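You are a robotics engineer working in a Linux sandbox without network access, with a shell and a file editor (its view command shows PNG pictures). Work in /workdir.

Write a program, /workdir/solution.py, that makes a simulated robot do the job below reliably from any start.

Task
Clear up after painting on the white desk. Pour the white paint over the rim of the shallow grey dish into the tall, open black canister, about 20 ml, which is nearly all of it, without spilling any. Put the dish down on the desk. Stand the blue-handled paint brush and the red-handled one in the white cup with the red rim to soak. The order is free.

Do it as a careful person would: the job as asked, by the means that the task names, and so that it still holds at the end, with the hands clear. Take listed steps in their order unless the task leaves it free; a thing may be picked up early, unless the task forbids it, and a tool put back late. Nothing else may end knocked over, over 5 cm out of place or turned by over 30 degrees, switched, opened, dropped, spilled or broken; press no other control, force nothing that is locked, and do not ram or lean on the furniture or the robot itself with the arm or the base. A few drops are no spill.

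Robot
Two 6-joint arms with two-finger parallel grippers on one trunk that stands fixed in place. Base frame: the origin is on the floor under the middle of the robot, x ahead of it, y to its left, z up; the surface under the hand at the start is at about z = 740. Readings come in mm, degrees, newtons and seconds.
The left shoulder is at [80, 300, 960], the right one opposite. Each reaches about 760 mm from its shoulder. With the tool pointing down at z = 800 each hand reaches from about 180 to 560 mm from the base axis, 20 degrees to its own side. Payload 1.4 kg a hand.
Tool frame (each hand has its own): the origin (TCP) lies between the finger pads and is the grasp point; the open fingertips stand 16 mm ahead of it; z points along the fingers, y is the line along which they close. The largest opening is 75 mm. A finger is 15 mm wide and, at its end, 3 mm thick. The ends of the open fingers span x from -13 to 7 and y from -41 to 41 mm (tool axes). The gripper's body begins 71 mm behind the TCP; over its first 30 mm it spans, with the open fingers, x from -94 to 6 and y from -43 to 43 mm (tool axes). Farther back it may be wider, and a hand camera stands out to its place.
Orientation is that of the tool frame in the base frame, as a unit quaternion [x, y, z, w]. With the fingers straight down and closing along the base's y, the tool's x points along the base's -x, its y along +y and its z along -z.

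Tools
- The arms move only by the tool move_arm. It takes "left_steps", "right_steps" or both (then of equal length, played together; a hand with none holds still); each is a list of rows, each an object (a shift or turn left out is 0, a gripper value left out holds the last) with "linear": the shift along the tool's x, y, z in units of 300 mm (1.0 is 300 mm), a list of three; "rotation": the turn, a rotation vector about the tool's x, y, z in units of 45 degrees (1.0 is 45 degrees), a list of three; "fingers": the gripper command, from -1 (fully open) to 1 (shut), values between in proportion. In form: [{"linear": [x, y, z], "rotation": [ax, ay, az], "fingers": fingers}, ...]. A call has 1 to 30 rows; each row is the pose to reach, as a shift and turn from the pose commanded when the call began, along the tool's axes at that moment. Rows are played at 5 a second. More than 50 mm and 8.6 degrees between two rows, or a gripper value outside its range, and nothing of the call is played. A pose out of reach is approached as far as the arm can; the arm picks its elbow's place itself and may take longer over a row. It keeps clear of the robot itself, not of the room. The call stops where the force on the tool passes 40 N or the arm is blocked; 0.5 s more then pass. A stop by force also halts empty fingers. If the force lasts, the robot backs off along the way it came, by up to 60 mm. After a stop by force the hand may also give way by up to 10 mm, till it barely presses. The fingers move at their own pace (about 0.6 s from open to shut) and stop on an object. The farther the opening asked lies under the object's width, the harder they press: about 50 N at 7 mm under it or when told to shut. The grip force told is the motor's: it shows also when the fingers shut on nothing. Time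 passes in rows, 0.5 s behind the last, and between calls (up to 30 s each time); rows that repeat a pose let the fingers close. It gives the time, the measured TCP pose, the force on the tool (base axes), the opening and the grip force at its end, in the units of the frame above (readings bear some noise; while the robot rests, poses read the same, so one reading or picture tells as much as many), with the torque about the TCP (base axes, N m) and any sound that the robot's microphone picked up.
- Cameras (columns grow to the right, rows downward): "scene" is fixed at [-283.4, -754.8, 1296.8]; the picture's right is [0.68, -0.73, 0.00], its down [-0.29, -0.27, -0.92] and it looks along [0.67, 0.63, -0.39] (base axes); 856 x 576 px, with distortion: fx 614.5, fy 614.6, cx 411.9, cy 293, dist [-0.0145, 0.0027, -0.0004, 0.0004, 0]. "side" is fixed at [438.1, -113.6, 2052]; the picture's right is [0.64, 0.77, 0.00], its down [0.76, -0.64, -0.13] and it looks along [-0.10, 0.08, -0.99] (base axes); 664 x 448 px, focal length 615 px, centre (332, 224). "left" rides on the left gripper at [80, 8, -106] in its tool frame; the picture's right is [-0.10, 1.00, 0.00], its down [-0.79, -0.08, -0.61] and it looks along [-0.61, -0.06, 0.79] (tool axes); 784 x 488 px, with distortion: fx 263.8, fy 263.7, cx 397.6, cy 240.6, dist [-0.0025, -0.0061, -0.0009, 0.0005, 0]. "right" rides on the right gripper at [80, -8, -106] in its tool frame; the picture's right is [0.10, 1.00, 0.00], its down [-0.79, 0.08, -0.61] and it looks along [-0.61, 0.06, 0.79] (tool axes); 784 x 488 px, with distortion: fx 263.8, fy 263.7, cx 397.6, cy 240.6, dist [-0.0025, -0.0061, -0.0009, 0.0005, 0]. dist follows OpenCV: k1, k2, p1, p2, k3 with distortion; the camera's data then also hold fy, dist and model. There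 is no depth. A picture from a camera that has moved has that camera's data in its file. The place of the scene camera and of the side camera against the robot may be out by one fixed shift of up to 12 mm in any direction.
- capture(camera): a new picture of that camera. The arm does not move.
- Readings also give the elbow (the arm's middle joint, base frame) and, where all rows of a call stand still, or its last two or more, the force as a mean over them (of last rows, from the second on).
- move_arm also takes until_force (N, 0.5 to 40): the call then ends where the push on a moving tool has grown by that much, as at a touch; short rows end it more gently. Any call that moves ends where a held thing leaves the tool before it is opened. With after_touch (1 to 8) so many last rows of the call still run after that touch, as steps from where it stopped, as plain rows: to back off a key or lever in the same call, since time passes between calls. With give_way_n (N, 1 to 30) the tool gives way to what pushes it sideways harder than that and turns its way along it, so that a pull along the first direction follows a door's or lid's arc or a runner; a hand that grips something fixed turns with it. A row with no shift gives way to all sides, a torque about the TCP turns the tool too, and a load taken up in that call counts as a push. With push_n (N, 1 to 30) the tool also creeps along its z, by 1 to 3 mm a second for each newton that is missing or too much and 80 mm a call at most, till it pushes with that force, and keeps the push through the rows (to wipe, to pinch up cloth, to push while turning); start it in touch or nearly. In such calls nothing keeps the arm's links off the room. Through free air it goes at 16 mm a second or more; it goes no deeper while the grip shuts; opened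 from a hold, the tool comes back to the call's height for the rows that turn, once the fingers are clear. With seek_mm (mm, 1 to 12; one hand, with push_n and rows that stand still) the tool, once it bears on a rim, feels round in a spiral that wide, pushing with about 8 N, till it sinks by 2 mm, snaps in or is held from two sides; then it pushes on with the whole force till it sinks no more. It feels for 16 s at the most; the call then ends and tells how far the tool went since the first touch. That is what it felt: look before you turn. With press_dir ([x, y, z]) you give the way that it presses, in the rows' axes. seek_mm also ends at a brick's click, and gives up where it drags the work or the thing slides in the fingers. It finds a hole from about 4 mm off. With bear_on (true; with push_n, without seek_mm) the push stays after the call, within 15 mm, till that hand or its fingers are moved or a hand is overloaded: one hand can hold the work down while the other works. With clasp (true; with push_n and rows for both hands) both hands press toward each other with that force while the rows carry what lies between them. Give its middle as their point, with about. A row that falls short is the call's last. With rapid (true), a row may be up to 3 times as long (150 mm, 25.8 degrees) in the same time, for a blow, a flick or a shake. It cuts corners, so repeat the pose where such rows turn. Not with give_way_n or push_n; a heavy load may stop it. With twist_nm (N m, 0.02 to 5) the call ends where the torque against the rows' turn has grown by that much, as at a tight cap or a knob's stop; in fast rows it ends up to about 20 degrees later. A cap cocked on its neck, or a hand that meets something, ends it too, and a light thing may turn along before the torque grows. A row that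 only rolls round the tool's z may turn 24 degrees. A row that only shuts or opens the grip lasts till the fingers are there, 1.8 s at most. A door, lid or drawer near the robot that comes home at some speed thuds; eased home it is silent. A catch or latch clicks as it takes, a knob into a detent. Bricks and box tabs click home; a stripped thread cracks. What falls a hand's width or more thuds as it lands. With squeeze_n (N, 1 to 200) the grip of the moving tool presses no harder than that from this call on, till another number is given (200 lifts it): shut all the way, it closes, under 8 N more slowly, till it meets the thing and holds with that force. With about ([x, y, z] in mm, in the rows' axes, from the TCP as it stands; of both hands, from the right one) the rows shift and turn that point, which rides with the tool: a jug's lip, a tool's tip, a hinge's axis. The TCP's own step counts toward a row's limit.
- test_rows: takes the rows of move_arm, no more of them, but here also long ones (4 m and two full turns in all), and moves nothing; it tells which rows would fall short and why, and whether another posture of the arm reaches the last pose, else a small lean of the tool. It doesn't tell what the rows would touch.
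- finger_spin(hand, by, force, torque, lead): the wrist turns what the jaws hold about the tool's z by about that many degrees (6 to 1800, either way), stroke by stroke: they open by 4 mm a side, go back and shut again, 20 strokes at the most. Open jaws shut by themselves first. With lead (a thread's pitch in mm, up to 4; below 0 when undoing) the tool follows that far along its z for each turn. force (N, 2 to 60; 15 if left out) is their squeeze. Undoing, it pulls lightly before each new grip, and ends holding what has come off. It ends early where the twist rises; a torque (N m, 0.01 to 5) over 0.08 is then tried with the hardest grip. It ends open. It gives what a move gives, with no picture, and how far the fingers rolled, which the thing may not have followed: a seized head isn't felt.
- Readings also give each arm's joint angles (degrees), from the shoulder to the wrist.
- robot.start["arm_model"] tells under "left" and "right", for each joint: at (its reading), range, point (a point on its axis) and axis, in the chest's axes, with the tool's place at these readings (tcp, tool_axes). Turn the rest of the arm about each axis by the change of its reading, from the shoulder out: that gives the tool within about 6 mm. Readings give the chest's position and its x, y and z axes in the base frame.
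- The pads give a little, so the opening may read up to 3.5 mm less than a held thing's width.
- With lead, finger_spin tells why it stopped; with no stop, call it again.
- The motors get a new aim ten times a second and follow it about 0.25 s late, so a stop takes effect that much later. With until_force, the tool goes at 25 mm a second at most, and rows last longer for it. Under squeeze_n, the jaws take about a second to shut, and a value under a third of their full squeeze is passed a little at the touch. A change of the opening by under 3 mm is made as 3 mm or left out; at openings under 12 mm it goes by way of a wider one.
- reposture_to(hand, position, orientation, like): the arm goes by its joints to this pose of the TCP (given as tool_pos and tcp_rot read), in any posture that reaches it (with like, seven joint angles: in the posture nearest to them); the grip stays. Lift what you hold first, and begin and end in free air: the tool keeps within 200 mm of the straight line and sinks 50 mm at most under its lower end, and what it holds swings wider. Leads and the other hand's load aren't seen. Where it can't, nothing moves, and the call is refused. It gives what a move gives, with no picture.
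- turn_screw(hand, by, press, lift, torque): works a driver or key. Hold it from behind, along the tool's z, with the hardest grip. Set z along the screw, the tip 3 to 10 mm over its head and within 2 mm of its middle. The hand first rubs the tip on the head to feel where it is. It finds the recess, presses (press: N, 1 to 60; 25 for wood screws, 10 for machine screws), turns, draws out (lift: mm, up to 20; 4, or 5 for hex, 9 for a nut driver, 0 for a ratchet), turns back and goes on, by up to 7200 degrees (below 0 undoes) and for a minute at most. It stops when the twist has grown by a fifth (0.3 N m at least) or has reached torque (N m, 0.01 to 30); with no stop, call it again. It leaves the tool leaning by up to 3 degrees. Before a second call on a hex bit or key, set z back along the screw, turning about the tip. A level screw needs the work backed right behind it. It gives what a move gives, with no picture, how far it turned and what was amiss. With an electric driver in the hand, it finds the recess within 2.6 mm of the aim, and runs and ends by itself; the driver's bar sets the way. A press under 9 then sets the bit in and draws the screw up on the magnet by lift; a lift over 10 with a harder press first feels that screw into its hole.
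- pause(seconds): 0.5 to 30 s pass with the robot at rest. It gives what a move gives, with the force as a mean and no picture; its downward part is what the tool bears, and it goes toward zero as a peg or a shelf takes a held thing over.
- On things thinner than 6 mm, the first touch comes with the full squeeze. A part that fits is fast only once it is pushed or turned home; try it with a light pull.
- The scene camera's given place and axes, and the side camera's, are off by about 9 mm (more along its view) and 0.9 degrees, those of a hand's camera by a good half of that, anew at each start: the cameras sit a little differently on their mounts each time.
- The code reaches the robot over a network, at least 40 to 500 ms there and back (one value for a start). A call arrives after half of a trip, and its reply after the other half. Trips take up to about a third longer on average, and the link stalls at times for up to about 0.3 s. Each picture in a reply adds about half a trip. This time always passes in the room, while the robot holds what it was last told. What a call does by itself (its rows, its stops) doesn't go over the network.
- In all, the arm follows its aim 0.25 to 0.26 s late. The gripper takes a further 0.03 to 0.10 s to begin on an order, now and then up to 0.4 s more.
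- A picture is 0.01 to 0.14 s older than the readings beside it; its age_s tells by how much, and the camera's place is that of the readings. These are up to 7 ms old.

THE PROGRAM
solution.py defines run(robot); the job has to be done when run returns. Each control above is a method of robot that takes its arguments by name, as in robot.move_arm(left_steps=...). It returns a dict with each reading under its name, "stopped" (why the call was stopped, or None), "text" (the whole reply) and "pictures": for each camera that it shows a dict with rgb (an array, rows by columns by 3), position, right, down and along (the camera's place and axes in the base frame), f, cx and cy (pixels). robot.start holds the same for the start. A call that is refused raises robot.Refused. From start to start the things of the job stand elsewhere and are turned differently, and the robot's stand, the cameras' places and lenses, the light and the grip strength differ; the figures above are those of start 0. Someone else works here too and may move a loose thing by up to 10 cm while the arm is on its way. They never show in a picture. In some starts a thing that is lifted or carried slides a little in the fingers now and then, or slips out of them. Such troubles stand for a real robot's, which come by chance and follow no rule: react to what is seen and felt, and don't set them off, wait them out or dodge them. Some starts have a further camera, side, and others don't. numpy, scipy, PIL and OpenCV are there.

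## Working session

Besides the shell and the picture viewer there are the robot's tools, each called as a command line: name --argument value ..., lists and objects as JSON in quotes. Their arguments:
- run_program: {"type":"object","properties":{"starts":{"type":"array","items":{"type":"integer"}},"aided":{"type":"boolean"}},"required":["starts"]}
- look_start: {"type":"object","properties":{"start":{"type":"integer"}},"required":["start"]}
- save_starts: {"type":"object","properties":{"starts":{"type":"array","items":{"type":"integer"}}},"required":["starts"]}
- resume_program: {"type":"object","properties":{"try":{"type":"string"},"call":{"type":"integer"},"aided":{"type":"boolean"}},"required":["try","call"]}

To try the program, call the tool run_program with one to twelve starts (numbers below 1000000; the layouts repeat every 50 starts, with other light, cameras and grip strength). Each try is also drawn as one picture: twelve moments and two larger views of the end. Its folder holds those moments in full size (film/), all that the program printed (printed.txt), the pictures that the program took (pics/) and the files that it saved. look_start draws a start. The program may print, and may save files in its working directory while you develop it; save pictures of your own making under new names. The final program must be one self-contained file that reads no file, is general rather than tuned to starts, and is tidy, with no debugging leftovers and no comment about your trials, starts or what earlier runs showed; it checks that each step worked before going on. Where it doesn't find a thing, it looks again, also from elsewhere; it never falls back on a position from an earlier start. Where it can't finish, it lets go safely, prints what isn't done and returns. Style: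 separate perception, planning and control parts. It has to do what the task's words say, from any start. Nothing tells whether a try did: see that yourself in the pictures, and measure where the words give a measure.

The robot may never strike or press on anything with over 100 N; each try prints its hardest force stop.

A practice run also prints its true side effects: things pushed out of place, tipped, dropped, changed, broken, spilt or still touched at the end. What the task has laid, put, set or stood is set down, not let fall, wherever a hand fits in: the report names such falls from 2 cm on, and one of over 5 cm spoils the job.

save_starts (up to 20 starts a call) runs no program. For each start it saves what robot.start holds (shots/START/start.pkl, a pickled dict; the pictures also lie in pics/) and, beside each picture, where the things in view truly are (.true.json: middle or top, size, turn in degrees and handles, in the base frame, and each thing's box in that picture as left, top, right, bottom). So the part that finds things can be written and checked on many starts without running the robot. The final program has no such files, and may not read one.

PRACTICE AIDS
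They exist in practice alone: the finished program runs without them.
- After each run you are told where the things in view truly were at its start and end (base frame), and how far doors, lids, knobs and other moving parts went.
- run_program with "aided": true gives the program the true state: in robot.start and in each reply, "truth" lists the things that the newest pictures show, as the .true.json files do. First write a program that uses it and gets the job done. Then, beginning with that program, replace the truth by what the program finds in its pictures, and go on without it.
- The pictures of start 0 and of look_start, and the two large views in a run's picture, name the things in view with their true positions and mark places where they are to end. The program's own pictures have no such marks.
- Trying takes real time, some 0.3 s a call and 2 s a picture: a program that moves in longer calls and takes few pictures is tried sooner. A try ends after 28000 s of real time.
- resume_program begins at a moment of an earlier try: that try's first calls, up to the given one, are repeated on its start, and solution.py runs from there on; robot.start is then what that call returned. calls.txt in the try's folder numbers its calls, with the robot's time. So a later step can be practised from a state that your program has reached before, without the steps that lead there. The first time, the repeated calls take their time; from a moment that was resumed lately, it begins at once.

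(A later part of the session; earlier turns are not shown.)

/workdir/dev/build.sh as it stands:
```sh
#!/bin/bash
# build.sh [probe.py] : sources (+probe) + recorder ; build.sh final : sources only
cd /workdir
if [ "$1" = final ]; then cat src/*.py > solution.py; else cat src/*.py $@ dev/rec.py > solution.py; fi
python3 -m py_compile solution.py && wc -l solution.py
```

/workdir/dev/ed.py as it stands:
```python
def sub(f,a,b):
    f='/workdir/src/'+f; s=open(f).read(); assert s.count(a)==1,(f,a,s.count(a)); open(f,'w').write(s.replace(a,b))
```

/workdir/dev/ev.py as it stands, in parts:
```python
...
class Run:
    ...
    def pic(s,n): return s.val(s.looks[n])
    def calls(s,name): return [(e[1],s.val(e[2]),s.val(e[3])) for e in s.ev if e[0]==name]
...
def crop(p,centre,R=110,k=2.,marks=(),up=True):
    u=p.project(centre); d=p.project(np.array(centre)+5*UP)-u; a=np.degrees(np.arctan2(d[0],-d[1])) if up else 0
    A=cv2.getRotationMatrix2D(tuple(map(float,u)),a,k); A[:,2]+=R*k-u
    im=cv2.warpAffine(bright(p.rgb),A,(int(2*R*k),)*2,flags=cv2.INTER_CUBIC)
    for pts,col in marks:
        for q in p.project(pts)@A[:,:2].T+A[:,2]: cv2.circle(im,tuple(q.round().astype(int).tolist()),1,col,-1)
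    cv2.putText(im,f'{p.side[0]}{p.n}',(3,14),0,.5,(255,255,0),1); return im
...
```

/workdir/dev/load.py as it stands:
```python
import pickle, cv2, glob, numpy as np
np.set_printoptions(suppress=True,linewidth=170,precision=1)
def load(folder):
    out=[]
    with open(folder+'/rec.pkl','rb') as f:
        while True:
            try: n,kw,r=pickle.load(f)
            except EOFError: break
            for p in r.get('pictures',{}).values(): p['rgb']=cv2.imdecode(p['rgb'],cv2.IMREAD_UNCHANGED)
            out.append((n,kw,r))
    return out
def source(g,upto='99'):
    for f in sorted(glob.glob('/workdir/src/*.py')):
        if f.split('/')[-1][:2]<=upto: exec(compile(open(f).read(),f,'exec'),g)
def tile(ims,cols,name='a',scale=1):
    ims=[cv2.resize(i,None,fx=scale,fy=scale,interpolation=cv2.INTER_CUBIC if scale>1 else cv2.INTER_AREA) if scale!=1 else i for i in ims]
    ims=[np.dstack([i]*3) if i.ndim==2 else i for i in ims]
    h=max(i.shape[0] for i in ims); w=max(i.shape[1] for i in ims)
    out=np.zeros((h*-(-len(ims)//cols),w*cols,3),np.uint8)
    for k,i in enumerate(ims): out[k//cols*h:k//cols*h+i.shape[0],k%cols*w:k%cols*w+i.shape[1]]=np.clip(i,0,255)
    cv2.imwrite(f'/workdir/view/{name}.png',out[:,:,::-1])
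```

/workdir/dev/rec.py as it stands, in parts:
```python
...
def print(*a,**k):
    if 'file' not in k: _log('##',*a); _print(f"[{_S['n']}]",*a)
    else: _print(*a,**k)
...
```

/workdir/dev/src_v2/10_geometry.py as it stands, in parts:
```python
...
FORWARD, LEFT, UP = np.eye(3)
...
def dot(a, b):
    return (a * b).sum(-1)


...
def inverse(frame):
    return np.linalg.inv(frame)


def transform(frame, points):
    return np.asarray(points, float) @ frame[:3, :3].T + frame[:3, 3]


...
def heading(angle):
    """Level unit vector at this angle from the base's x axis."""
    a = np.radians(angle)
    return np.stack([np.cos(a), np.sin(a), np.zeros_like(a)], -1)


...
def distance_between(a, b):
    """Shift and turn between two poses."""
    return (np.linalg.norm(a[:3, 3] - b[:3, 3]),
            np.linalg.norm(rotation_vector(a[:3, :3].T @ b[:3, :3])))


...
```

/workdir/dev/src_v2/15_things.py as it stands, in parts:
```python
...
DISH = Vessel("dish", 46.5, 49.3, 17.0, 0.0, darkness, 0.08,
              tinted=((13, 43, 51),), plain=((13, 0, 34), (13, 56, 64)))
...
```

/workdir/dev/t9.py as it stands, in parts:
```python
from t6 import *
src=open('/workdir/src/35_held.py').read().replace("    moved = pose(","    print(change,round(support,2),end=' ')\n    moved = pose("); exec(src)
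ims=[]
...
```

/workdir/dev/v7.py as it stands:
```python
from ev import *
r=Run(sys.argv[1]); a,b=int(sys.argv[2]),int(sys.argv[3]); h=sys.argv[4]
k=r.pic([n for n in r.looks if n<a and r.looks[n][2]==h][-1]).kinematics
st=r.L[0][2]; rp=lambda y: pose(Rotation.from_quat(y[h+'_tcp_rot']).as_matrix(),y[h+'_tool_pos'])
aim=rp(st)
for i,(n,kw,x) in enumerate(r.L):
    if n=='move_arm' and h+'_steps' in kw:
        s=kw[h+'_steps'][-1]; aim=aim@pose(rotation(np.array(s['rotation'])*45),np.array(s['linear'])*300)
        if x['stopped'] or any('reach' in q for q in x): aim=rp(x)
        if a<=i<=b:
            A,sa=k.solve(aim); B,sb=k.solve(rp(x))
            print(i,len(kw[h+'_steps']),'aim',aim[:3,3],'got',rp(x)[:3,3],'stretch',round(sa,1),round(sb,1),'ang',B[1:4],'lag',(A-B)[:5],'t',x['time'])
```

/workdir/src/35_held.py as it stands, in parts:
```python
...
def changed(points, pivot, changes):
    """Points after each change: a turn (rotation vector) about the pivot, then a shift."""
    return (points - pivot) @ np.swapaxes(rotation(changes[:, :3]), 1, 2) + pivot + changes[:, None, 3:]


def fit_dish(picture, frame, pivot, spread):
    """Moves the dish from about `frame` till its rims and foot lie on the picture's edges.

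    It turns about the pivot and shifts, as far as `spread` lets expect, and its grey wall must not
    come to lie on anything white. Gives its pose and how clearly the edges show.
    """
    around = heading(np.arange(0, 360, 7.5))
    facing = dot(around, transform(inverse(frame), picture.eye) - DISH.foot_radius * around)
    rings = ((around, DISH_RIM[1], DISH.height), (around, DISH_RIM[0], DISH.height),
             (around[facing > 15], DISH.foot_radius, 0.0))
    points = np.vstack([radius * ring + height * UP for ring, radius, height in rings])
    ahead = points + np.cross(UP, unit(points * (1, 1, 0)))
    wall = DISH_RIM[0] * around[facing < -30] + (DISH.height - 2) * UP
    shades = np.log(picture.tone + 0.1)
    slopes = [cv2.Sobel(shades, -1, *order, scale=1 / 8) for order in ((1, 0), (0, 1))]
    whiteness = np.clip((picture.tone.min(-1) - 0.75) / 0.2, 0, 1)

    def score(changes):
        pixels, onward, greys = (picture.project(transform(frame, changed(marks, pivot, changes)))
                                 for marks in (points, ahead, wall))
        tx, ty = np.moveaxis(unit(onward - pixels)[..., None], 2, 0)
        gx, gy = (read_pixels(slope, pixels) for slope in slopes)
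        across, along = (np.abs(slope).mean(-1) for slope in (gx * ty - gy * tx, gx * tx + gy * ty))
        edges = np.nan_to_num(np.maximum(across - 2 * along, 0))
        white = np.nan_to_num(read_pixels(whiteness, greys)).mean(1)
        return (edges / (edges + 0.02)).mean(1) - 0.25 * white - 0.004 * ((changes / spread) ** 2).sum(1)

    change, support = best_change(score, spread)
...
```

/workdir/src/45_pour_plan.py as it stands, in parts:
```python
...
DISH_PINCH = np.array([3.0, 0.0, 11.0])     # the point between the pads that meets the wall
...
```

```bash
cd /workdir/dev; cat > w2.py <<'E'
from ev import *
WIDE=(3.0,9.0,4.0,1.0,1.0,3.5); NEAR=(1.0,1.5,1.0,0.5,0.5,0.7)
for name in sys.argv[1:]:
    r=Run(name); C=r.calls('find_held_dish'); print(name)
    first=None
    for n,a,g in C[:22]:
        p=a[0]
        if first is None or (name<'020' and False): first=a[1]
        res=[]
        for sp in (NEAR,WIDE):
            t=time.time(); fr,s=fit_dish(p,p.tool@inverse(first),first[:3,3],sp); gg=inverse(fr)@p.tool
            e=transform(inverse(fr),p.eye)
            res.append(f's {s:.2f} h {transform(gg,DISH_PINCH)[2]:4.1f} d {distance_between(gg,first)[1]:4.1f} el {np.degrees(np.arctan2(e[2]-17,np.hypot(*e[:2]))):4.1f}')
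            if n==C[0][0] and sp is NEAR: nf=gg
        if n==C[0][0]: first=nf
        print(n,' | '.join(res),f'{time.time()-t:.1f}s')
E
python3 w2.py 024_start156 015_start18 016_start49 018_start49
```

```text
024_start156
51 s 0.49 h  5.9 d  3.0 el  8.7 | s 0.53 h  6.9 d  3.3 el  9.0 0.4s
53 s 0.44 h  5.4 d  1.0 el  9.0 | s 0.45 h  5.7 d  3.2 el  8.1 0.4s
55 s 0.51 h  5.8 d  1.1 el  8.4 | s 0.52 h  6.5 d  1.5 el  8.7 0.4s
57 s 0.53 h  5.8 d  1.4 el  8.5 | s 0.54 h  5.8 d  1.4 el  8.5 0.4s
59 s 0.47 h  6.0 d  1.4 el  8.4 | s 0.46 h  8.1 d  4.2 el  6.3 0.4s
64 s 0.45 h  6.0 d  2.1 el  8.0 | s 0.49 h 13.2 d 15.0 el -0.0 0.4s
68 s 0.47 h  6.2 d  1.7 el  7.9 | s 0.48 h  6.4 d  1.7 el  7.8 0.4s
71 s 0.46 h  6.3 d  2.4 el  8.2 | s 0.48 h  5.1 d  4.3 el  7.7 0.4s
75 s 0.45 h  6.7 d  1.8 el  7.8 | s 0.46 h  6.5 d  1.8 el  7.8 0.4s
78 s 0.47 h  6.0 d  2.0 el  8.2 | s 0.48 h  5.7 d  2.4 el  8.1 0.4s
82 s 0.45 h  6.6 d  1.2 el  8.3 | s 0.45 h  6.0 d  2.2 el  8.1 0.4s
90 s 0.46 h  6.5 d  1.9 el  8.2 | s 0.48 h  6.5 d  1.9 el  8.3 0.4s
015_start18
48 s 0.40 h 11.5 d  3.4 el  8.1 | s 0.51 h 10.3 d  4.6 el  8.1 0.4s
50 s 0.45 h 11.0 d  1.5 el  8.4 | s 0.55 h 15.8 d 14.4 el -0.0 0.4s
65 s 0.33 h 10.1 d  3.8 el  6.2 | s 0.51 h 14.5 d 13.5 el -0.0 0.4s
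67 s 0.34 h  9.5 d  3.1 el  6.3 | s 0.53 h 14.7 d 12.2 el -0.1 0.4s
69 s 0.34 h 10.3 d  3.5 el  5.5 | s 0.55 h 15.5 d 12.2 el  0.1 0.4s
71 s 0.38 h 10.4 d  3.5 el  5.8 | s 0.56 h 15.3 d 13.0 el  0.1 0.4s
73 s 0.42 h  9.4 d  1.2 el  6.6 | s 0.56 h 14.6 d 12.5 el  0.1 0.4s
78 s 0.43 h  9.7 d  3.1 el  7.8 | s 0.56 h 16.4 d 12.3 el  0.1 0.4s
82 s 0.38 h  9.4 d  2.2 el  8.6 | s 0.54 h 16.1 d 10.7 el -0.1 0.4s
86 s 0.42 h 10.0 d  2.4 el  8.3 | s 0.54 h 16.0 d 11.2 el -0.1 0.4s
91 s 0.41 h 10.5 d  2.6 el  8.2 | s 0.52 h 16.6 d 11.5 el  0.0 0.4s
96 s 0.38 h 10.0 d  2.2 el  8.5 | s 0.50 h 16.6 d 11.7 el -0.0 0.4s
99 s 0.38 h  9.8 d  1.8 el  7.7 | s 0.49 h  8.2 d  5.3 el  7.5 0.4s
102 s 0.38 h 10.1 d  2.9 el  8.0 | s 0.46 h  8.4 d  2.9 el  7.6 0.4s
109 s 0.41 h  9.7 d  1.0 el  8.0 | s 0.49 h 15.8 d 13.2 el -2.0 0.4s
016_start49
51 s 0.50 h 11.1 d  1.3 el  7.0 | s 0.51 h 11.1 d  1.5 el  7.0 0.4s
53 s 0.52 h 11.0 d  0.5 el  7.0 | s 0.52 h 11.0 d  0.5 el  7.0 0.4s
55 s 0.55 h 11.1 d  0.9 el  7.3 | s 0.55 h 10.5 d  3.8 el  7.2 0.4s
57 s 0.53 h 10.9 d  1.1 el  7.4 | s 0.54 h 10.8 d  1.6 el  7.4 0.4s
59 s 0.49 h 10.8 d  1.3 el  6.9 | s 0.51 h 17.9 d 10.4 el  0.1 0.4s
61 s 0.53 h 11.6 d  0.6 el  7.6 | s 0.54 h 11.8 d  0.6 el  7.6 0.4s
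63 s 0.53 h 11.3 d  1.0 el  7.4 | s 0.54 h 11.4 d  1.1 el  7.4 0.4s
65 s 0.52 h 11.4 d  1.2 el  7.9 | s 0.54 h 11.6 d  1.4 el  7.9 0.4s
67 s 0.50 h 11.5 d  1.7 el  6.6 | s 0.51 h 11.5 d  1.7 el  6.7 0.4s
83 s 0.20 h 10.7 d  2.2 el  5.3 | s 0.52 h 11.6 d 19.7 el 25.0 0.4s
85 s 0.22 h 11.0 d  1.5 el  5.6 | s 0.53 h 11.8 d 19.7 el 24.9 0.4s
87 s 0.15 h 11.8 d  2.4 el  6.4 | s 0.54 h 11.3 d 20.5 el 24.9 0.4s
89 s 0.15 h 11.4 d  3.2 el  5.9 | s 0.55 h 11.3 d 20.6 el 25.1 0.4s
91 s 0.17 h 11.8 d  3.1 el  5.7 | s 0.50 h 11.6 d 20.2 el 24.9 0.4s
93 s 0.17 h 11.4 d  3.4 el  5.8 | s 0.53 h 11.8 d 20.4 el 25.0 0.4s
95 s 0.15 h 11.6 d  3.0 el  5.8 | s 0.53 h 11.5 d 20.7 el 25.0 0.4s
97 s 0.17 h 12.0 d  2.4 el  6.5 | s 0.53 h 12.0 d 20.5 el 25.1 0.4s
99 s 0.16 h 11.5 d  3.6 el  5.8 | s 0.52 h 11.8 d 20.6 el 25.1 0.4s
119 s 0.45 h 12.1 d  5.5 el 10.3 | s 0.58 h 12.0 d  6.3 el 10.5 0.4s
121 s 0.23 h 10.5 d  4.4 el 10.1 | s 0.53 h 12.6 d  6.8 el 10.7 0.4s
123 s 0.38 h 12.5 d  5.0 el  9.7 | s 0.56 h 11.8 d  6.6 el 10.3 0.4s
125 s 0.21 h 11.4 d  2.0 el  5.2 | s 0.60 h 12.5 d  6.2 el 10.7 0.4s
018_start49
189 s 0.49 h  6.5 d  1.4 el  7.7 | s 0.52 h  6.9 d  2.3 el  8.1 0.4s
191 s 0.48 h  6.2 d  0.9 el  7.8 | s 0.50 h  5.9 d  1.3 el  7.9 0.4s
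213 s 0.52 h  7.2 d  1.9 el  8.2 | s 0.55 h  7.9 d  2.1 el  8.5 0.4s
215 s 0.49 h  7.2 d  2.2 el  8.2 | s 0.51 h  6.9 d  2.6 el  8.0 0.4s
234 s 0.14 h  7.1 d  1.3 el  7.9 | s 0.53 h 10.0 d  4.5 el  8.9 0.4s
236 s 0.31 h  6.6 d  1.5 el  8.1 | s 0.49 h 10.2 d  5.5 el  9.0 0.4s
```

```bash
cd /workdir; python3 - <<'E'
import sys; sys.path.insert(0,'dev')
from ed import sub
f='src/35_held.py'
sub(f,'''    It turns about the pivot and shifts, as far as `spread` lets expect, and its grey wall must not
    come to lie on anything white. Gives its pose and how clearly the edges show.
    """
    around = heading(np.arange(0, 360, 7.5))
    facing = dot(around, transform(inverse(frame), picture.eye) - DISH.foot_radius * around)
''','''    It turns about the pivot and shifts, as far as `spread` lets expect. Its grey wall must not come to
    lie on anything white, nor its far rim on the near one. Gives its pose and how clearly the edges show.
    """
    around, eye = heading(np.arange(0, 360, 7.5)), transform(inverse(frame), picture.eye)
    facing = dot(around, eye - DISH.foot_radius * around)
''')
sub(f,'''        return (edges / (edges + 0.02)).mean(1) - 0.25 * white - 0.004 * ((changes / spread) ** 2).sum(1)
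''','''        rim, over_rim = np.moveaxis(changed(np.outer((DISH.height, DISH.height + 1), UP), pivot, changes), 1, 0)
        edge_on = np.clip(1 - np.abs(dot(eye - rim, over_rim - rim)) / 12, 0, 1)
        return (edges / (edges + 0.02)).mean(1) - 0.25 * (white + edge_on) - 0.004 * ((changes / spread) ** 2).sum(1)
''')
E
cd dev; python3 w2.py 024_start156 015_start18 016_start49
```

```text
024_start156
51 s 0.49 h  5.9 d  3.0 el  8.7 | s 0.53 h  6.9 d  3.3 el  9.0 0.4s
53 s 0.44 h  5.4 d  1.0 el  9.0 | s 0.45 h  5.7 d  3.2 el  8.1 0.4s
55 s 0.51 h  5.8 d  1.1 el  8.4 | s 0.52 h  6.5 d  1.5 el  8.7 0.4s
57 s 0.53 h  5.8 d  1.4 el  8.5 | s 0.54 h  5.8 d  1.4 el  8.5 0.4s
59 s 0.47 h  6.0 d  1.4 el  8.4 | s 0.46 h  8.1 d  4.2 el  6.3 0.4s
64 s 0.45 h  6.0 d  2.1 el  8.0 | s 0.49 h 13.2 d 15.0 el -0.0 0.4s
68 s 0.47 h  6.2 d  1.7 el  7.9 | s 0.48 h  6.4 d  1.7 el  7.8 0.4s
71 s 0.46 h  6.3 d  2.4 el  8.2 | s 0.48 h  5.1 d  4.3 el  7.7 0.4s
75 s 0.45 h  6.7 d  1.8 el  7.8 | s 0.46 h  6.5 d  1.8 el  7.8 0.5s
78 s 0.47 h  6.0 d  2.0 el  8.2 | s 0.48 h  5.7 d  2.4 el  8.1 0.4s
82 s 0.45 h  6.6 d  1.2 el  8.3 | s 0.45 h  6.0 d  2.2 el  8.1 0.5s
90 s 0.46 h  6.5 d  1.9 el  8.2 | s 0.48 h  6.5 d  1.9 el  8.3 0.5s
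015_start18
48 s 0.40 h 11.5 d  3.4 el  8.1 | s 0.51 h 10.3 d  4.6 el  8.1 0.4s
50 s 0.45 h 11.0 d  1.5 el  8.4 | s 0.55 h 15.8 d 14.4 el -0.0 0.4s
65 s 0.33 h 10.1 d  3.8 el  6.2 | s 0.51 h 14.5 d 13.5 el -0.0 0.4s
67 s 0.34 h  9.5 d  3.1 el  6.3 | s 0.53 h 14.7 d 12.2 el -0.1 0.4s
69 s 0.34 h 10.3 d  3.5 el  5.5 | s 0.55 h 15.5 d 12.2 el  0.1 0.4s
71 s 0.38 h 10.4 d  3.5 el  5.8 | s 0.56 h 15.3 d 13.0 el  0.1 0.4s
73 s 0.42 h  9.4 d  1.2 el  6.6 | s 0.56 h 14.6 d 12.5 el  0.1 0.4s
78 s 0.43 h  9.7 d  3.1 el  7.8 | s 0.56 h 16.4 d 12.3 el  0.1 0.4s
82 s 0.38 h  9.4 d  2.2 el  8.6 | s 0.54 h 16.1 d 10.7 el -0.1 0.4s
86 s 0.42 h 10.0 d  2.4 el  8.3 | s 0.54 h 16.0 d 11.2 el -0.1 0.4s
91 s 0.41 h 10.5 d  2.6 el  8.2 | s 0.52 h 16.6 d 11.5 el  0.0 0.4s
96 s 0.38 h 10.0 d  2.2 el  8.5 | s 0.50 h 16.6 d 11.7 el -0.0 0.4s
99 s 0.38 h  9.8 d  1.8 el  7.7 | s 0.49 h  8.2 d  5.3 el  7.5 0.4s
102 s 0.38 h 10.1 d  2.9 el  8.0 | s 0.46 h  8.4 d  2.9 el  7.6 0.4s
109 s 0.41 h  9.7 d  1.0 el  8.0 | s 0.49 h 15.8 d 13.2 el -2.0 0.4s
016_start49
51 s 0.50 h 11.1 d  1.3 el  7.0 | s 0.51 h 11.1 d  1.5 el  7.0 0.4s
53 s 0.52 h 11.0 d  0.5 el  7.0 | s 0.52 h 11.0 d  0.5 el  7.0 0.4s
55 s 0.55 h 11.1 d  0.9 el  7.3 | s 0.55 h 10.5 d  3.8 el  7.2 0.4s
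57 s 0.53 h 10.9 d  1.1 el  7.4 | s 0.54 h 10.8 d  1.6 el  7.4 0.4s
59 s 0.49 h 10.8 d  1.3 el  6.9 | s 0.51 h 17.9 d 10.4 el  0.1 0.4s
61 s 0.53 h 11.6 d  0.6 el  7.6 | s 0.54 h 11.8 d  0.6 el  7.6 0.4s
63 s 0.53 h 11.3 d  1.0 el  7.4 | s 0.54 h 11.4 d  1.1 el  7.4 0.4s
65 s 0.52 h 11.4 d  1.2 el  7.9 | s 0.54 h 11.6 d  1.4 el  7.9 0.4s
67 s 0.50 h 11.5 d  1.7 el  6.6 | s 0.51 h 11.5 d  1.7 el  6.7 0.4s
83 s 0.20 h 10.7 d  2.2 el  5.3 | s 0.52 h 11.6 d 19.7 el 25.0 0.4s
85 s 0.22 h 11.0 d  1.5 el  5.6 | s 0.53 h 11.8 d 19.7 el 24.9 0.4s
87 s 0.15 h 11.8 d  2.4 el  6.4 | s 0.54 h 11.3 d 20.5 el 24.9 0.4s
89 s 0.15 h 11.4 d  3.2 el  5.9 | s 0.55 h 11.3 d 20.6 el 25.1 0.4s
91 s 0.17 h 11.8 d  3.1 el  5.7 | s 0.50 h 11.6 d 20.2 el 24.9 0.4s
93 s 0.17 h 11.4 d  3.4 el  5.8 | s 0.53 h 11.8 d 20.4 el 25.0 0.4s
95 s 0.15 h 11.6 d  3.0 el  5.8 | s 0.53 h 11.5 d 20.7 el 25.0 0.4s
97 s 0.17 h 12.0 d  2.4 el  6.5 | s 0.53 h 12.0 d 20.5 el 25.1 0.4s
99 s 0.16 h 11.5 d  3.6 el  5.8 | s 0.52 h 11.8 d 20.6 el 25.1 0.4s
119 s 0.45 h 12.1 d  5.5 el 10.3 | s 0.58 h 12.0 d  6.3 el 10.5 0.4s
121 s 0.23 h 10.5 d  4.4 el 10.1 | s 0.53 h 12.6 d  6.8 el 10.7 0.4s
123 s 0.38 h 12.5 d  5.0 el  9.7 | s 0.56 h 11.8 d  6.6 el 10.3 0.4s
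125 s 0.21 h 11.4 d  2.0 el  5.2 | s 0.60 h 12.5 d  6.2 el 10.7 0.4sTraceback (most recent call last):
  File "<stdin>", line 4, in <module>
  File "/workdir/dev/ed.py", line 2, in sub
    f='/workdir/src/'+f; s=open(f).read(); assert s.count(a)==1,(f,a,s.count(a)); open(f,'w').write(s.replace(a,b))
                           ~~~~^^^
FileNotFoundError: [Errno 2] No such file or directory: '/workdir/src/src/35_held.py'
```

```bash
cd /workdir; python3 - <<'E'
import sys; sys.path.insert(0,'dev')
from ed import sub
f='35_held.py'
sub(f,'''    It turns about the pivot and shifts, as far as `spread` lets expect, and its grey wall must not
    come to lie on anything white. Gives its pose and how clearly the edges show.
    """
    around = heading(np.arange(0, 360, 7.5))
    facing = dot(around, transform(inverse(frame), picture.eye) - DISH.foot_radius * around)
''','''    It turns about the pivot and shifts, as far as `spread` lets expect. Its grey wall must not come to
    lie on anything white, nor its far rim on the near one. Gives its pose and how clearly the edges show.
    """
    around, eye = heading(np.arange(0, 360, 7.5)), transform(inverse(frame), picture.eye)
    facing = dot(around, eye - DISH.foot_radius * around)
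''')
sub(f,'''        return (edges / (edges + 0.02)).mean(1) - 0.25 * white - 0.004 * ((changes / spread) ** 2).sum(1)
''','''        rim, over_rim = np.moveaxis(changed(np.outer((DISH.height, DISH.height + 1), UP), pivot, changes), 1, 0)
        edge_on = np.clip(1 - np.abs(dot(eye - rim, over_rim - rim)) / 12, 0, 1)
        return (edges / (edges + 0.02)).mean(1) - 0.25 * (white + edge_on) - 0.004 * ((changes / spread) ** 2).sum(1)
''')
E
cd dev; cat > w3.py <<'E'
from ev import *
from multiprocessing import Pool
WIDE=(3.0,9.0,4.0,1.0,1.0,3.5); NEAR=(1.2,2.0,1.2,0.6,0.6,1.0)
def one(name):
    r=Run(name); C=r.calls('find_held_dish'); first=None; rows=[]
    for n,a,g in C[:14]:
        p=a[0]
        if first is None: first=a[1]
        row=[n]
        for sp in (NEAR,WIDE):
            fr,s=fit_dish(p,p.tool@inverse(first),first[:3,3],sp); gg=inverse(fr)@p.tool
            e=transform(inverse(fr),p.eye)
            row+=[s,transform(gg,DISH_PINCH)[2],distance_between(gg,first)[1],np.degrees(np.arctan2(e[2]-17,np.hypot(*e[:2]))),gg]
        if n==C[0][0]: first=row[-1]
        rows.append(row)
    return name,rows
if __name__=='__main__':
    names=[f.split('/')[-1] for f in sorted(sum([glob.glob(f'/workdir/runs/{p}*') for p in sys.argv[1:]],[]))]
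    with Pool(2) as P: R=P.map(one,names)
    pickle.dump(R,open('/tmp/w3.pkl','wb'))
    for name,rows in R:
        a=np.array([[x for x in row if np.ndim(x)==0] for row in rows])[1:]
        print(f'{name:13s} near smin {a[:,1].min():.2f} dmax {a[:,3].max():4.1f} | wide gain max {(a[:,5]-a[:,1]).max():.2f} h {a[:,6].min():.0f}-{a[:,6].max():.0f} dmax {a[:,7].max():4.1f} el {a[:,8].min():.0f}-{a[:,8].max():.0f}')
E
OMP_NUM_THREADS=1 python3 w3.py 015 019 021 022 024
```

```text
015_start10   near smin 0.42 dmax  2.6 | wide gain max 0.02 h 9-10 dmax  3.0 el 22-23
015_start12   near smin 0.47 dmax  1.6 | wide gain max 0.04 h 8-11 dmax  2.7 el 25-26
015_start18   near smin 0.41 dmax  6.0 | wide gain max 0.13 h 8-10 dmax  6.2 el 7-9
015_start49   near smin 0.34 dmax  5.3 | wide gain max 0.18 h 11-13 dmax  7.0 el 6-8
019_start0    near smin 0.43 dmax  4.2 | wide gain max 0.05 h 9-12 dmax  4.4 el 20-23
019_start1    near smin 0.45 dmax  1.3 | wide gain max 0.02 h 5-7 dmax  3.2 el 21-22
019_start11   near smin 0.37 dmax  4.8 | wide gain max 0.09 h 9-12 dmax  4.7 el 21-22
019_start13   near smin 0.35 dmax  6.8 | wide gain max 0.08 h 6-9 dmax  7.2 el 22-29
019_start15   near smin 0.42 dmax  2.5 | wide gain max 0.02 h 6-8 dmax  4.5 el 17-19
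019_start2    near smin 0.42 dmax  3.0 | wide gain max 0.02 h 7-7 dmax  3.0 el 18-19
019_start8    near smin 0.45 dmax  2.1 | wide gain max 0.02 h 6-7 dmax  3.3 el 18-20
019_start9    near smin 0.44 dmax  2.7 | wide gain max 0.02 h 5-8 dmax  3.4 el 17-18
021_start12   near smin 0.44 dmax  1.5 | wide gain max 0.01 h 5-6 dmax  2.5 el 23-24
021_start40   near smin 0.42 dmax  3.1 | wide gain max 0.03 h 6-9 dmax  3.6 el 20-21
021_start49   near smin 0.45 dmax  2.4 | wide gain max 0.02 h 6-7 dmax  2.7 el 8-9
021_start72   near smin 0.40 dmax  1.6 | wide gain max 0.02 h 6-8 dmax  2.2 el 18-18
022_start19   near smin 0.43 dmax  2.1 | wide gain max 0.01 h 6-7 dmax  2.2 el 16-17
022_start20   near smin 0.45 dmax  1.4 | wide gain max 0.01 h 6-7 dmax  2.3 el 10-11
022_start21   near smin 0.41 dmax  2.8 | wide gain max 0.02 h 6-7 dmax  3.3 el 9-10
022_start23   near smin 0.43 dmax  2.3 | wide gain max 0.01 h 5-7 dmax  3.1 el 24-26
022_start24   near smin 0.43 dmax  2.0 | wide gain max 0.01 h 5-8 dmax  3.8 el 20-21
022_start25   near smin 0.40 dmax  3.2 | wide gain max 0.04 h 10-12 dmax  3.8 el 22-23
022_start26   near smin 0.41 dmax  1.9 | wide gain max 0.02 h 6-7 dmax  2.2 el 16-17
022_start27   near smin 0.40 dmax  1.2 | wide gain max 0.02 h 6-8 dmax  2.1 el 21-22
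022_start28   near smin 0.42 dmax  2.5 | wide gain max 0.03 h 6-7 dmax  3.8 el 19-19
022_start29   near smin 0.40 dmax  2.7 | wide gain max 0.02 h 6-7 dmax  3.6 el 19-20
022_start30   near smin 0.45 dmax  2.0 | wide gain max 0.01 h 6-8 dmax  2.5 el 18-18
022_start31   near smin 0.45 dmax  2.1 | wide gain max 0.02 h 5-7 dmax  2.2 el 20-21
024_start105  near smin 0.35 dmax  2.2 | wide gain max 0.02 h 5-7 dmax  2.7 el 10-11
024_start156  near smin 0.44 dmax  2.2 | wide gain max 0.01 h 6-7 dmax  3.0 el 8-9
024_start203  near smin 0.41 dmax  1.4 | wide gain max 0.01 h 5-7 dmax  3.6 el 14-15
024_start39   near smin 0.41 dmax  3.8 | wide gain max 0.05 h 6-8 dmax  4.2 el 13-14
024_start41   near smin 0.40 dmax  1.5 | wide gain max 0.01 h 6-7 dmax  2.0 el 24-24
024_start42   near smin 0.44 dmax  2.7 | wide gain max 0.02 h 5-7 dmax  2.8 el 16-17
024_start43   near smin 0.37 dmax  7.3 | wide gain max 0.09 h 8-10 dmax  7.8 el 26-27
024_start44   near smin 0.42 dmax  1.4 | wide gain max 0.01 h 6-7 dmax  1.6 el 20-21
024_start45   near smin 0.43 dmax  1.4 | wide gain max 0.02 h 6-7 dmax  2.2 el 18-19
024_start46   near smin 0.41 dmax  2.1 | wide gain max 0.01 h 6-8 dmax  2.7 el 17-17
024_start47   near smin 0.39 dmax  2.2 | wide gain max 0.04 h 6-7 dmax  5.1 el 16-17
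024_start48   near smin 0.38 dmax  1.9 | wide gain max 0.02 h 5-8 dmax  2.6 el 19-20
```

```bash
cd /workdir/dev; sed -n 9,40p ../runs/024_start47/log.txt | cut -c1-220; python3 v7.py 024_start47 44 53 left; python3 - <<'E'
from ev import *
r=Run('024_start47')
for i in range(44,58):
    n,kw,x=r.L[i]
    print(i,n,x.get('left_width'),x.get('left_finger_force'),x.get('left_force'),x.get('time'),[k for k in x if 'sound' in k or 'heard' in k])
print(r.L[52][2]['text'][:600])
E
```

```text
[36 52s] plan_dish_pick -> [37.60,T([-3.7 48.2 20.3] [ -2. 146.  -6.]),T([459.5 -52.6 740. ] [  0.   0. -41.])] (1.1s)
[36 52s] plan_dish_pick -> [-363.38,T([ -5.8 -48.2  19.3] [  2. 134.   6.]),T([459.5 -52.6 740. ] [ 0.  0. 32.])] 
[37 65s] fingers left 20.0 -> 20.4 0.1 at [ 350.   341.9 1020.3] lead [ 0.3 -0.6 -1. ]
[40 68s] find_vessel lid [P40] -> None 
[42 72s] find_vessel canister [P42] -> None 
[42 72s] find_vessel lid [P42] -> None 
[42 72s] calibrate -> 3090 
[42 72s] find_standing_dish P42 [459.5 -52.6 740. ] -> [459.2 -52.7 741.6] 
[45 76s] find_standing_dish P45 [459.2 -52.7 740. ] -> [460.3 -54.  740.2] 
[49 82s] fingers left 0 -> 3.0 50.2 at [492.3 -20.5 757.8] lead [ -4.2   2.9 -12.7]
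[51 85s] find_held_dish P51 T([ 1.9 46.3 17.6] [ -2. 144.  -7.]) -> T([ 1.2 46.9 15.6] [ -2. 144. -14.]) 
[52 88s] !! {'stopped': 'stopped in row 10 (left hand): the held thing left the tool; the commanded pose is now the measured one'}
[52 88s] ## attempt failed: Trouble('the left arm was stopped (stopped in row 10 (left hand): the held thing left the tool; the commanded 
[53 90s] fingers left 20.0 -> 19.9 0.1 at [485.5 -13.9 846.7] lead [ 0.   0.  -0.1]
[53 90s] plan_dish_pick -> [37.60,T([-3.7 48.2 20.3] [ -2. 146.  -6.]),T([460.3 -54.  740. ] [  0.   0. -41.])] 
[53 90s] plan_dish_pick -> [-363.33,T([-5.8 48.2 19.3] [ -2. 134.  -6.]),T([460.3 -54.  740. ] [ 0.  0. 32.])] 
[54 93s] fingers left 20.0 -> 19.9 0.1 at [485.5 -13.9 846.7] lead [ 0.   0.  -0.1]
[56 94s] find_vessel dish [P56] -> [461.7 -34.7 740. ] 
[56 94s] find_vessel canister [P56] -> None 
[56 94s] find_vessel lid [P56] -> None 
[56 94s] calibrate -> 3232 
[56 94s] find_standing_dish P56 [461.7 -34.7 740. ] -> None 
[56 94s] ## attempt failed: Trouble("the dish isn't where it was")
[58 103s] fingers left 75.0 -> 75.0 0.0 at [ 351.3  338.5 1018.7] lead [-1.4  1.5  1.2]
[64 109s] find_vessel dish [P60,P62,P64] -> [461.3 -34.8 740. ] 
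[65 112s] plan_dish_pick -> [37.60,T([-3.7 48.2 20.3] [ -2. 146.  -6.]),T([461.3 -34.8 740. ] [  0.   0. -40.])] 
[65 112s] plan_dish_pick -> [-363.13,T([-5.8 48.2 19.3] [ -2. 134.  -6.]),T([461.3 -34.8 740. ] [ 0.  0. 33.])] 
[66 116s] fingers left 20.0 -> 20.4 0.1 at [ 350.9  340.6 1019.6] lead [-1.  -0.7  0.4]
[69 118s] find_vessel lid [P69] -> None 
[71 122s] find_vessel canister [P71] -> None 
[71 122s] find_vessel lid [P71] -> None 
[71 122s] calibrate -> 3452 
44 3 aim [479.3 -17.3 783.9] got [482.3 -17.5 791.8] stretch 113.4 112.5 ang [45.5 77.1 20.8] lag [-0.   0.8  0.3 -0.5 -0.4] t 76.4
46 6 aim [479.9 -18.9 762.7] got [481.5 -17.1 768.1] stretch 113.1 113.5 ang [48.5 77.5 17.9] lag [-0.1  0.8 -0.1 -0.4 -0.3] t 79.2
47 2 aim [481.4 -20.9 759.3] got [482.7 -18.7 766.3] stretch 112.4 113.2 ang [48.9 77.4 17.2] lag [-0.2  1.1 -0.3 -0.6 -0.1] t 80.2
48 2 aim [481.6 -21.2 755.7] got [484.1 -20.1 766.1] stretch 112.1 112.9 ang [49.1 77.3 16.7] lag [-0.3  1.4 -0.3 -0.5  0.2] t 81.1
49 3 aim [481.6 -21.2 755.7] got [485.8 -24.1 768.4] stretch 112.1 113.0 ang [49.1 77.3 15.6] lag [-0.1  1.5 -0.3  0.6  0.4] t 82.5
50 11 aim [485.8 -24.1 798.2] got [479.8 -20.  784. ] stretch 110.2 111.4 ang [46.7 76.7 20.6] lag [-0.1 -1.3 -0.4 -0.2  0.4] t 85.2
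52 13 aim [479.3 -17.9 856.1] got [479.3 -17.9 856.1] stretch 94.9 94.9 ang [39.6 70.6 34.8] lag [0. 0. 0. 0. 0.] t 88.5
53 3 aim [479.3 -17.9 856.1] got [479.3 -17.9 856.2] stretch 94.9 94.9 ang [39.6 70.6 34.8] lag [ 0.  0.  0. -0.  0.] t 89.9
44 move_arm 20.4 0.0 [-0.2, 0.4, 2.3] 76.4 []
45 capture None None None None []
46 move_arm 20.4 0.1 [-3.1, 1.5, 2.3] 79.2 []
47 move_arm 20.4 0.1 [-3.3, 3.3, 2.4] 80.2 []
48 move_arm 20.4 0.1 [-5.2, 4.7, 4.0] 81.1 []
49 move_arm 3.0 50.2 [-1.9, 2.2, 3.2] 82.5 []
50 move_arm 2.5 49.8 [1.1, -1.1, -3.2] 85.2 []
51 capture None None None None []
52 move_arm 0.0 35.6 [1.0, 0.5, -0.6] 88.5 []
53 move_arm 19.9 0.1 [-0.2, 0.6, -0.1] 89.9 []
54 move_arm 19.9 0.1 [-0.7, 0.5, -0.4] 92.8 []
55 move_arm 19.9 0.1 [-0.6, 0.6, 1.6] 93.9 []
56 capture None None None None []
57 move_arm 19.9 0.0 [3.4, 0.1, 2.0] 101.1 []
time: 88.5
left_tool_pos: [479.3, -17.9, 856.1]
left_tcp_rot: [0.333, 0.89, -0.162, 0.266]
left_force: [1.0, 0.5, -0.6]
left_ft_torque: [-0.02, -0.03, 0.01]
left_width: 0.0
left_finger_force: 35.6
left_joint angles: [34.2, 39.5, 0.0, 84.6, 20.9, 79.7, -3.5]
left_elbow: [215.1, 194.1, 1164.0]
right_tool_pos: [344.7, -341.9, 1021.0]
right_tcp_rot: [-0.085, 0.986, 0.007, 0.144]
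right_force: [0.4, 0.5, 0.1]
right_ft_torque: [-0.01, -0.02, 0.01]
right_width: 75.0
right_finger_force: 0.0
right_joint angles: [-8.3, -1.6, 0.0, 96.2, 69.4, 85.5, -17.6]
right_elbow: [72.0, -302.0, 1223.9]
left joints al
```

```bash
cd /workdir/dev; ls ../runs/024_start47 ../runs/024_start47/film | head -40; cat ../runs/024_start47/printed.txt | head; rm -f ../view/*.png; python3 - <<'E'
from ev import *
r=Run('024_start47')
ims=[]
for n in (45,51,56,71):
    p=r.pic(n); ims.append(crop(p,[461,-45,750.],R=190,k=1.6))
C=r.calls('find_held_dish'); print([c[0] for c in C])
tile(ims,2)
E
```

```text
../runs/024_start47:
calls.txt
ev.pkl
film
film.png
log.txt
pics
printed.txt
rec.pkl
solution.py

../runs/024_start47/film:
00_0s.png
01_19s.png
02_37s.png
03_72s.png
04_93s.png
05_116s.png
06_138s.png
07_169s.png
08_204s.png
09_255s.png
10_302s.png
11_337s.png
[52] attempt failed: Trouble('the left arm was stopped (stopped in row 10 (left hand): the held thing left the tool; the commanded 
[56] attempt failed: Trouble("the dish isn't where it was")
calls 205 t 337.2 cpu 41
[51, 83, 85, 87, 89, 91, 93, 98, 102, 106, 109, 113, 117, 125]
```

View /workdir/view/a.png

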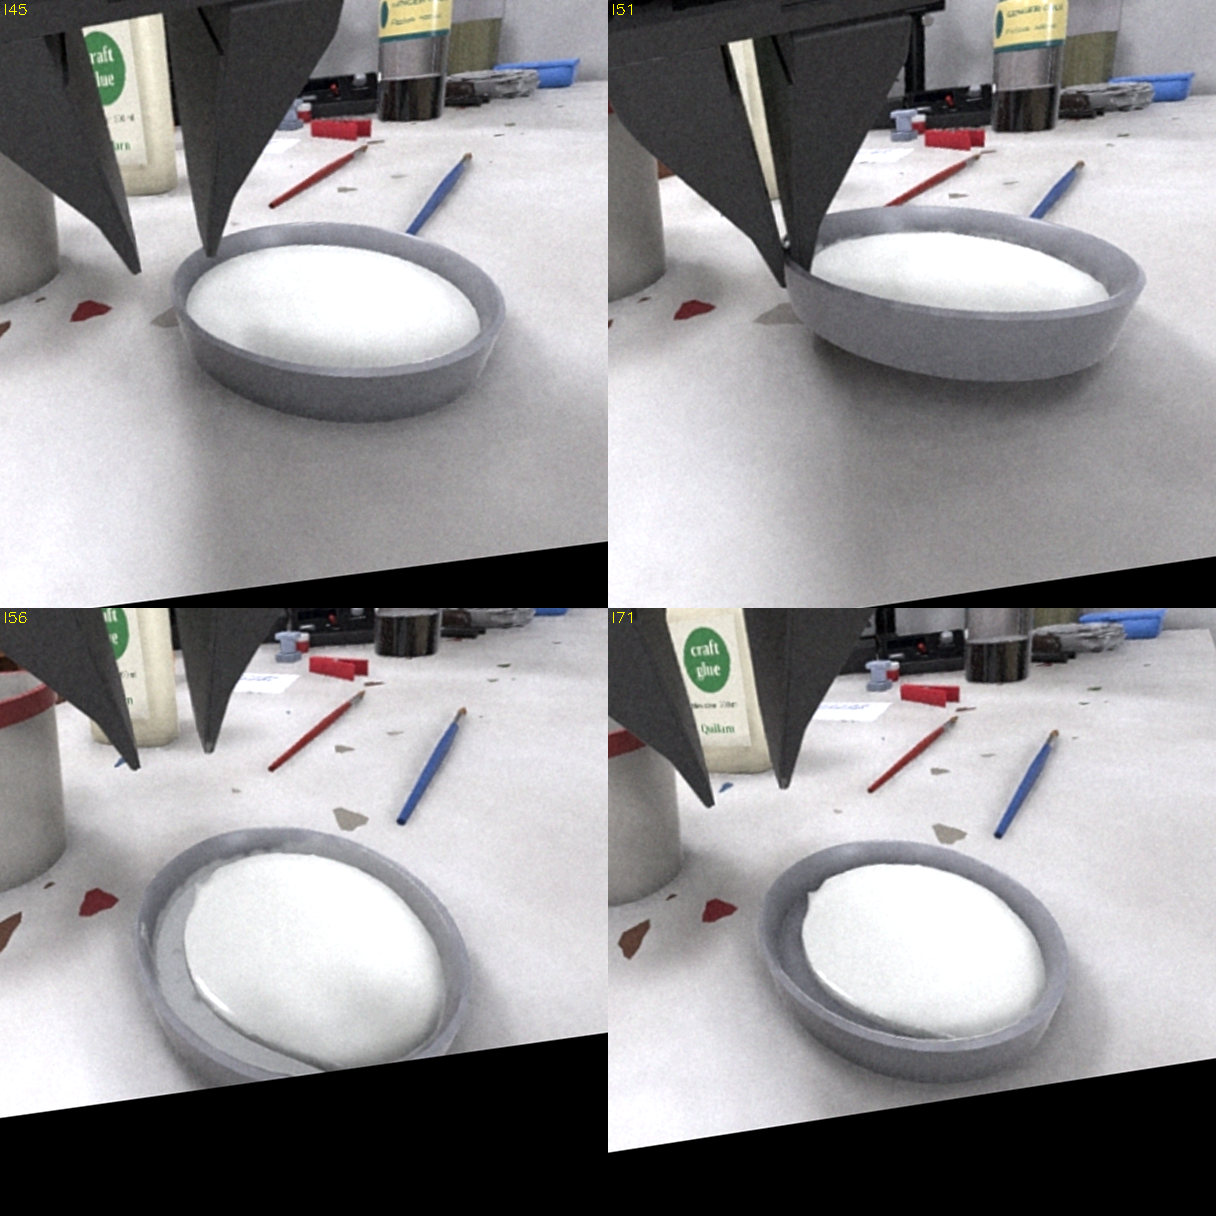

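```bash
cd /workdir; dev/build.sh; python3 -c "import ast;ast.parse(open('solution.py').read())"
```

```text
1914 solution.py
```

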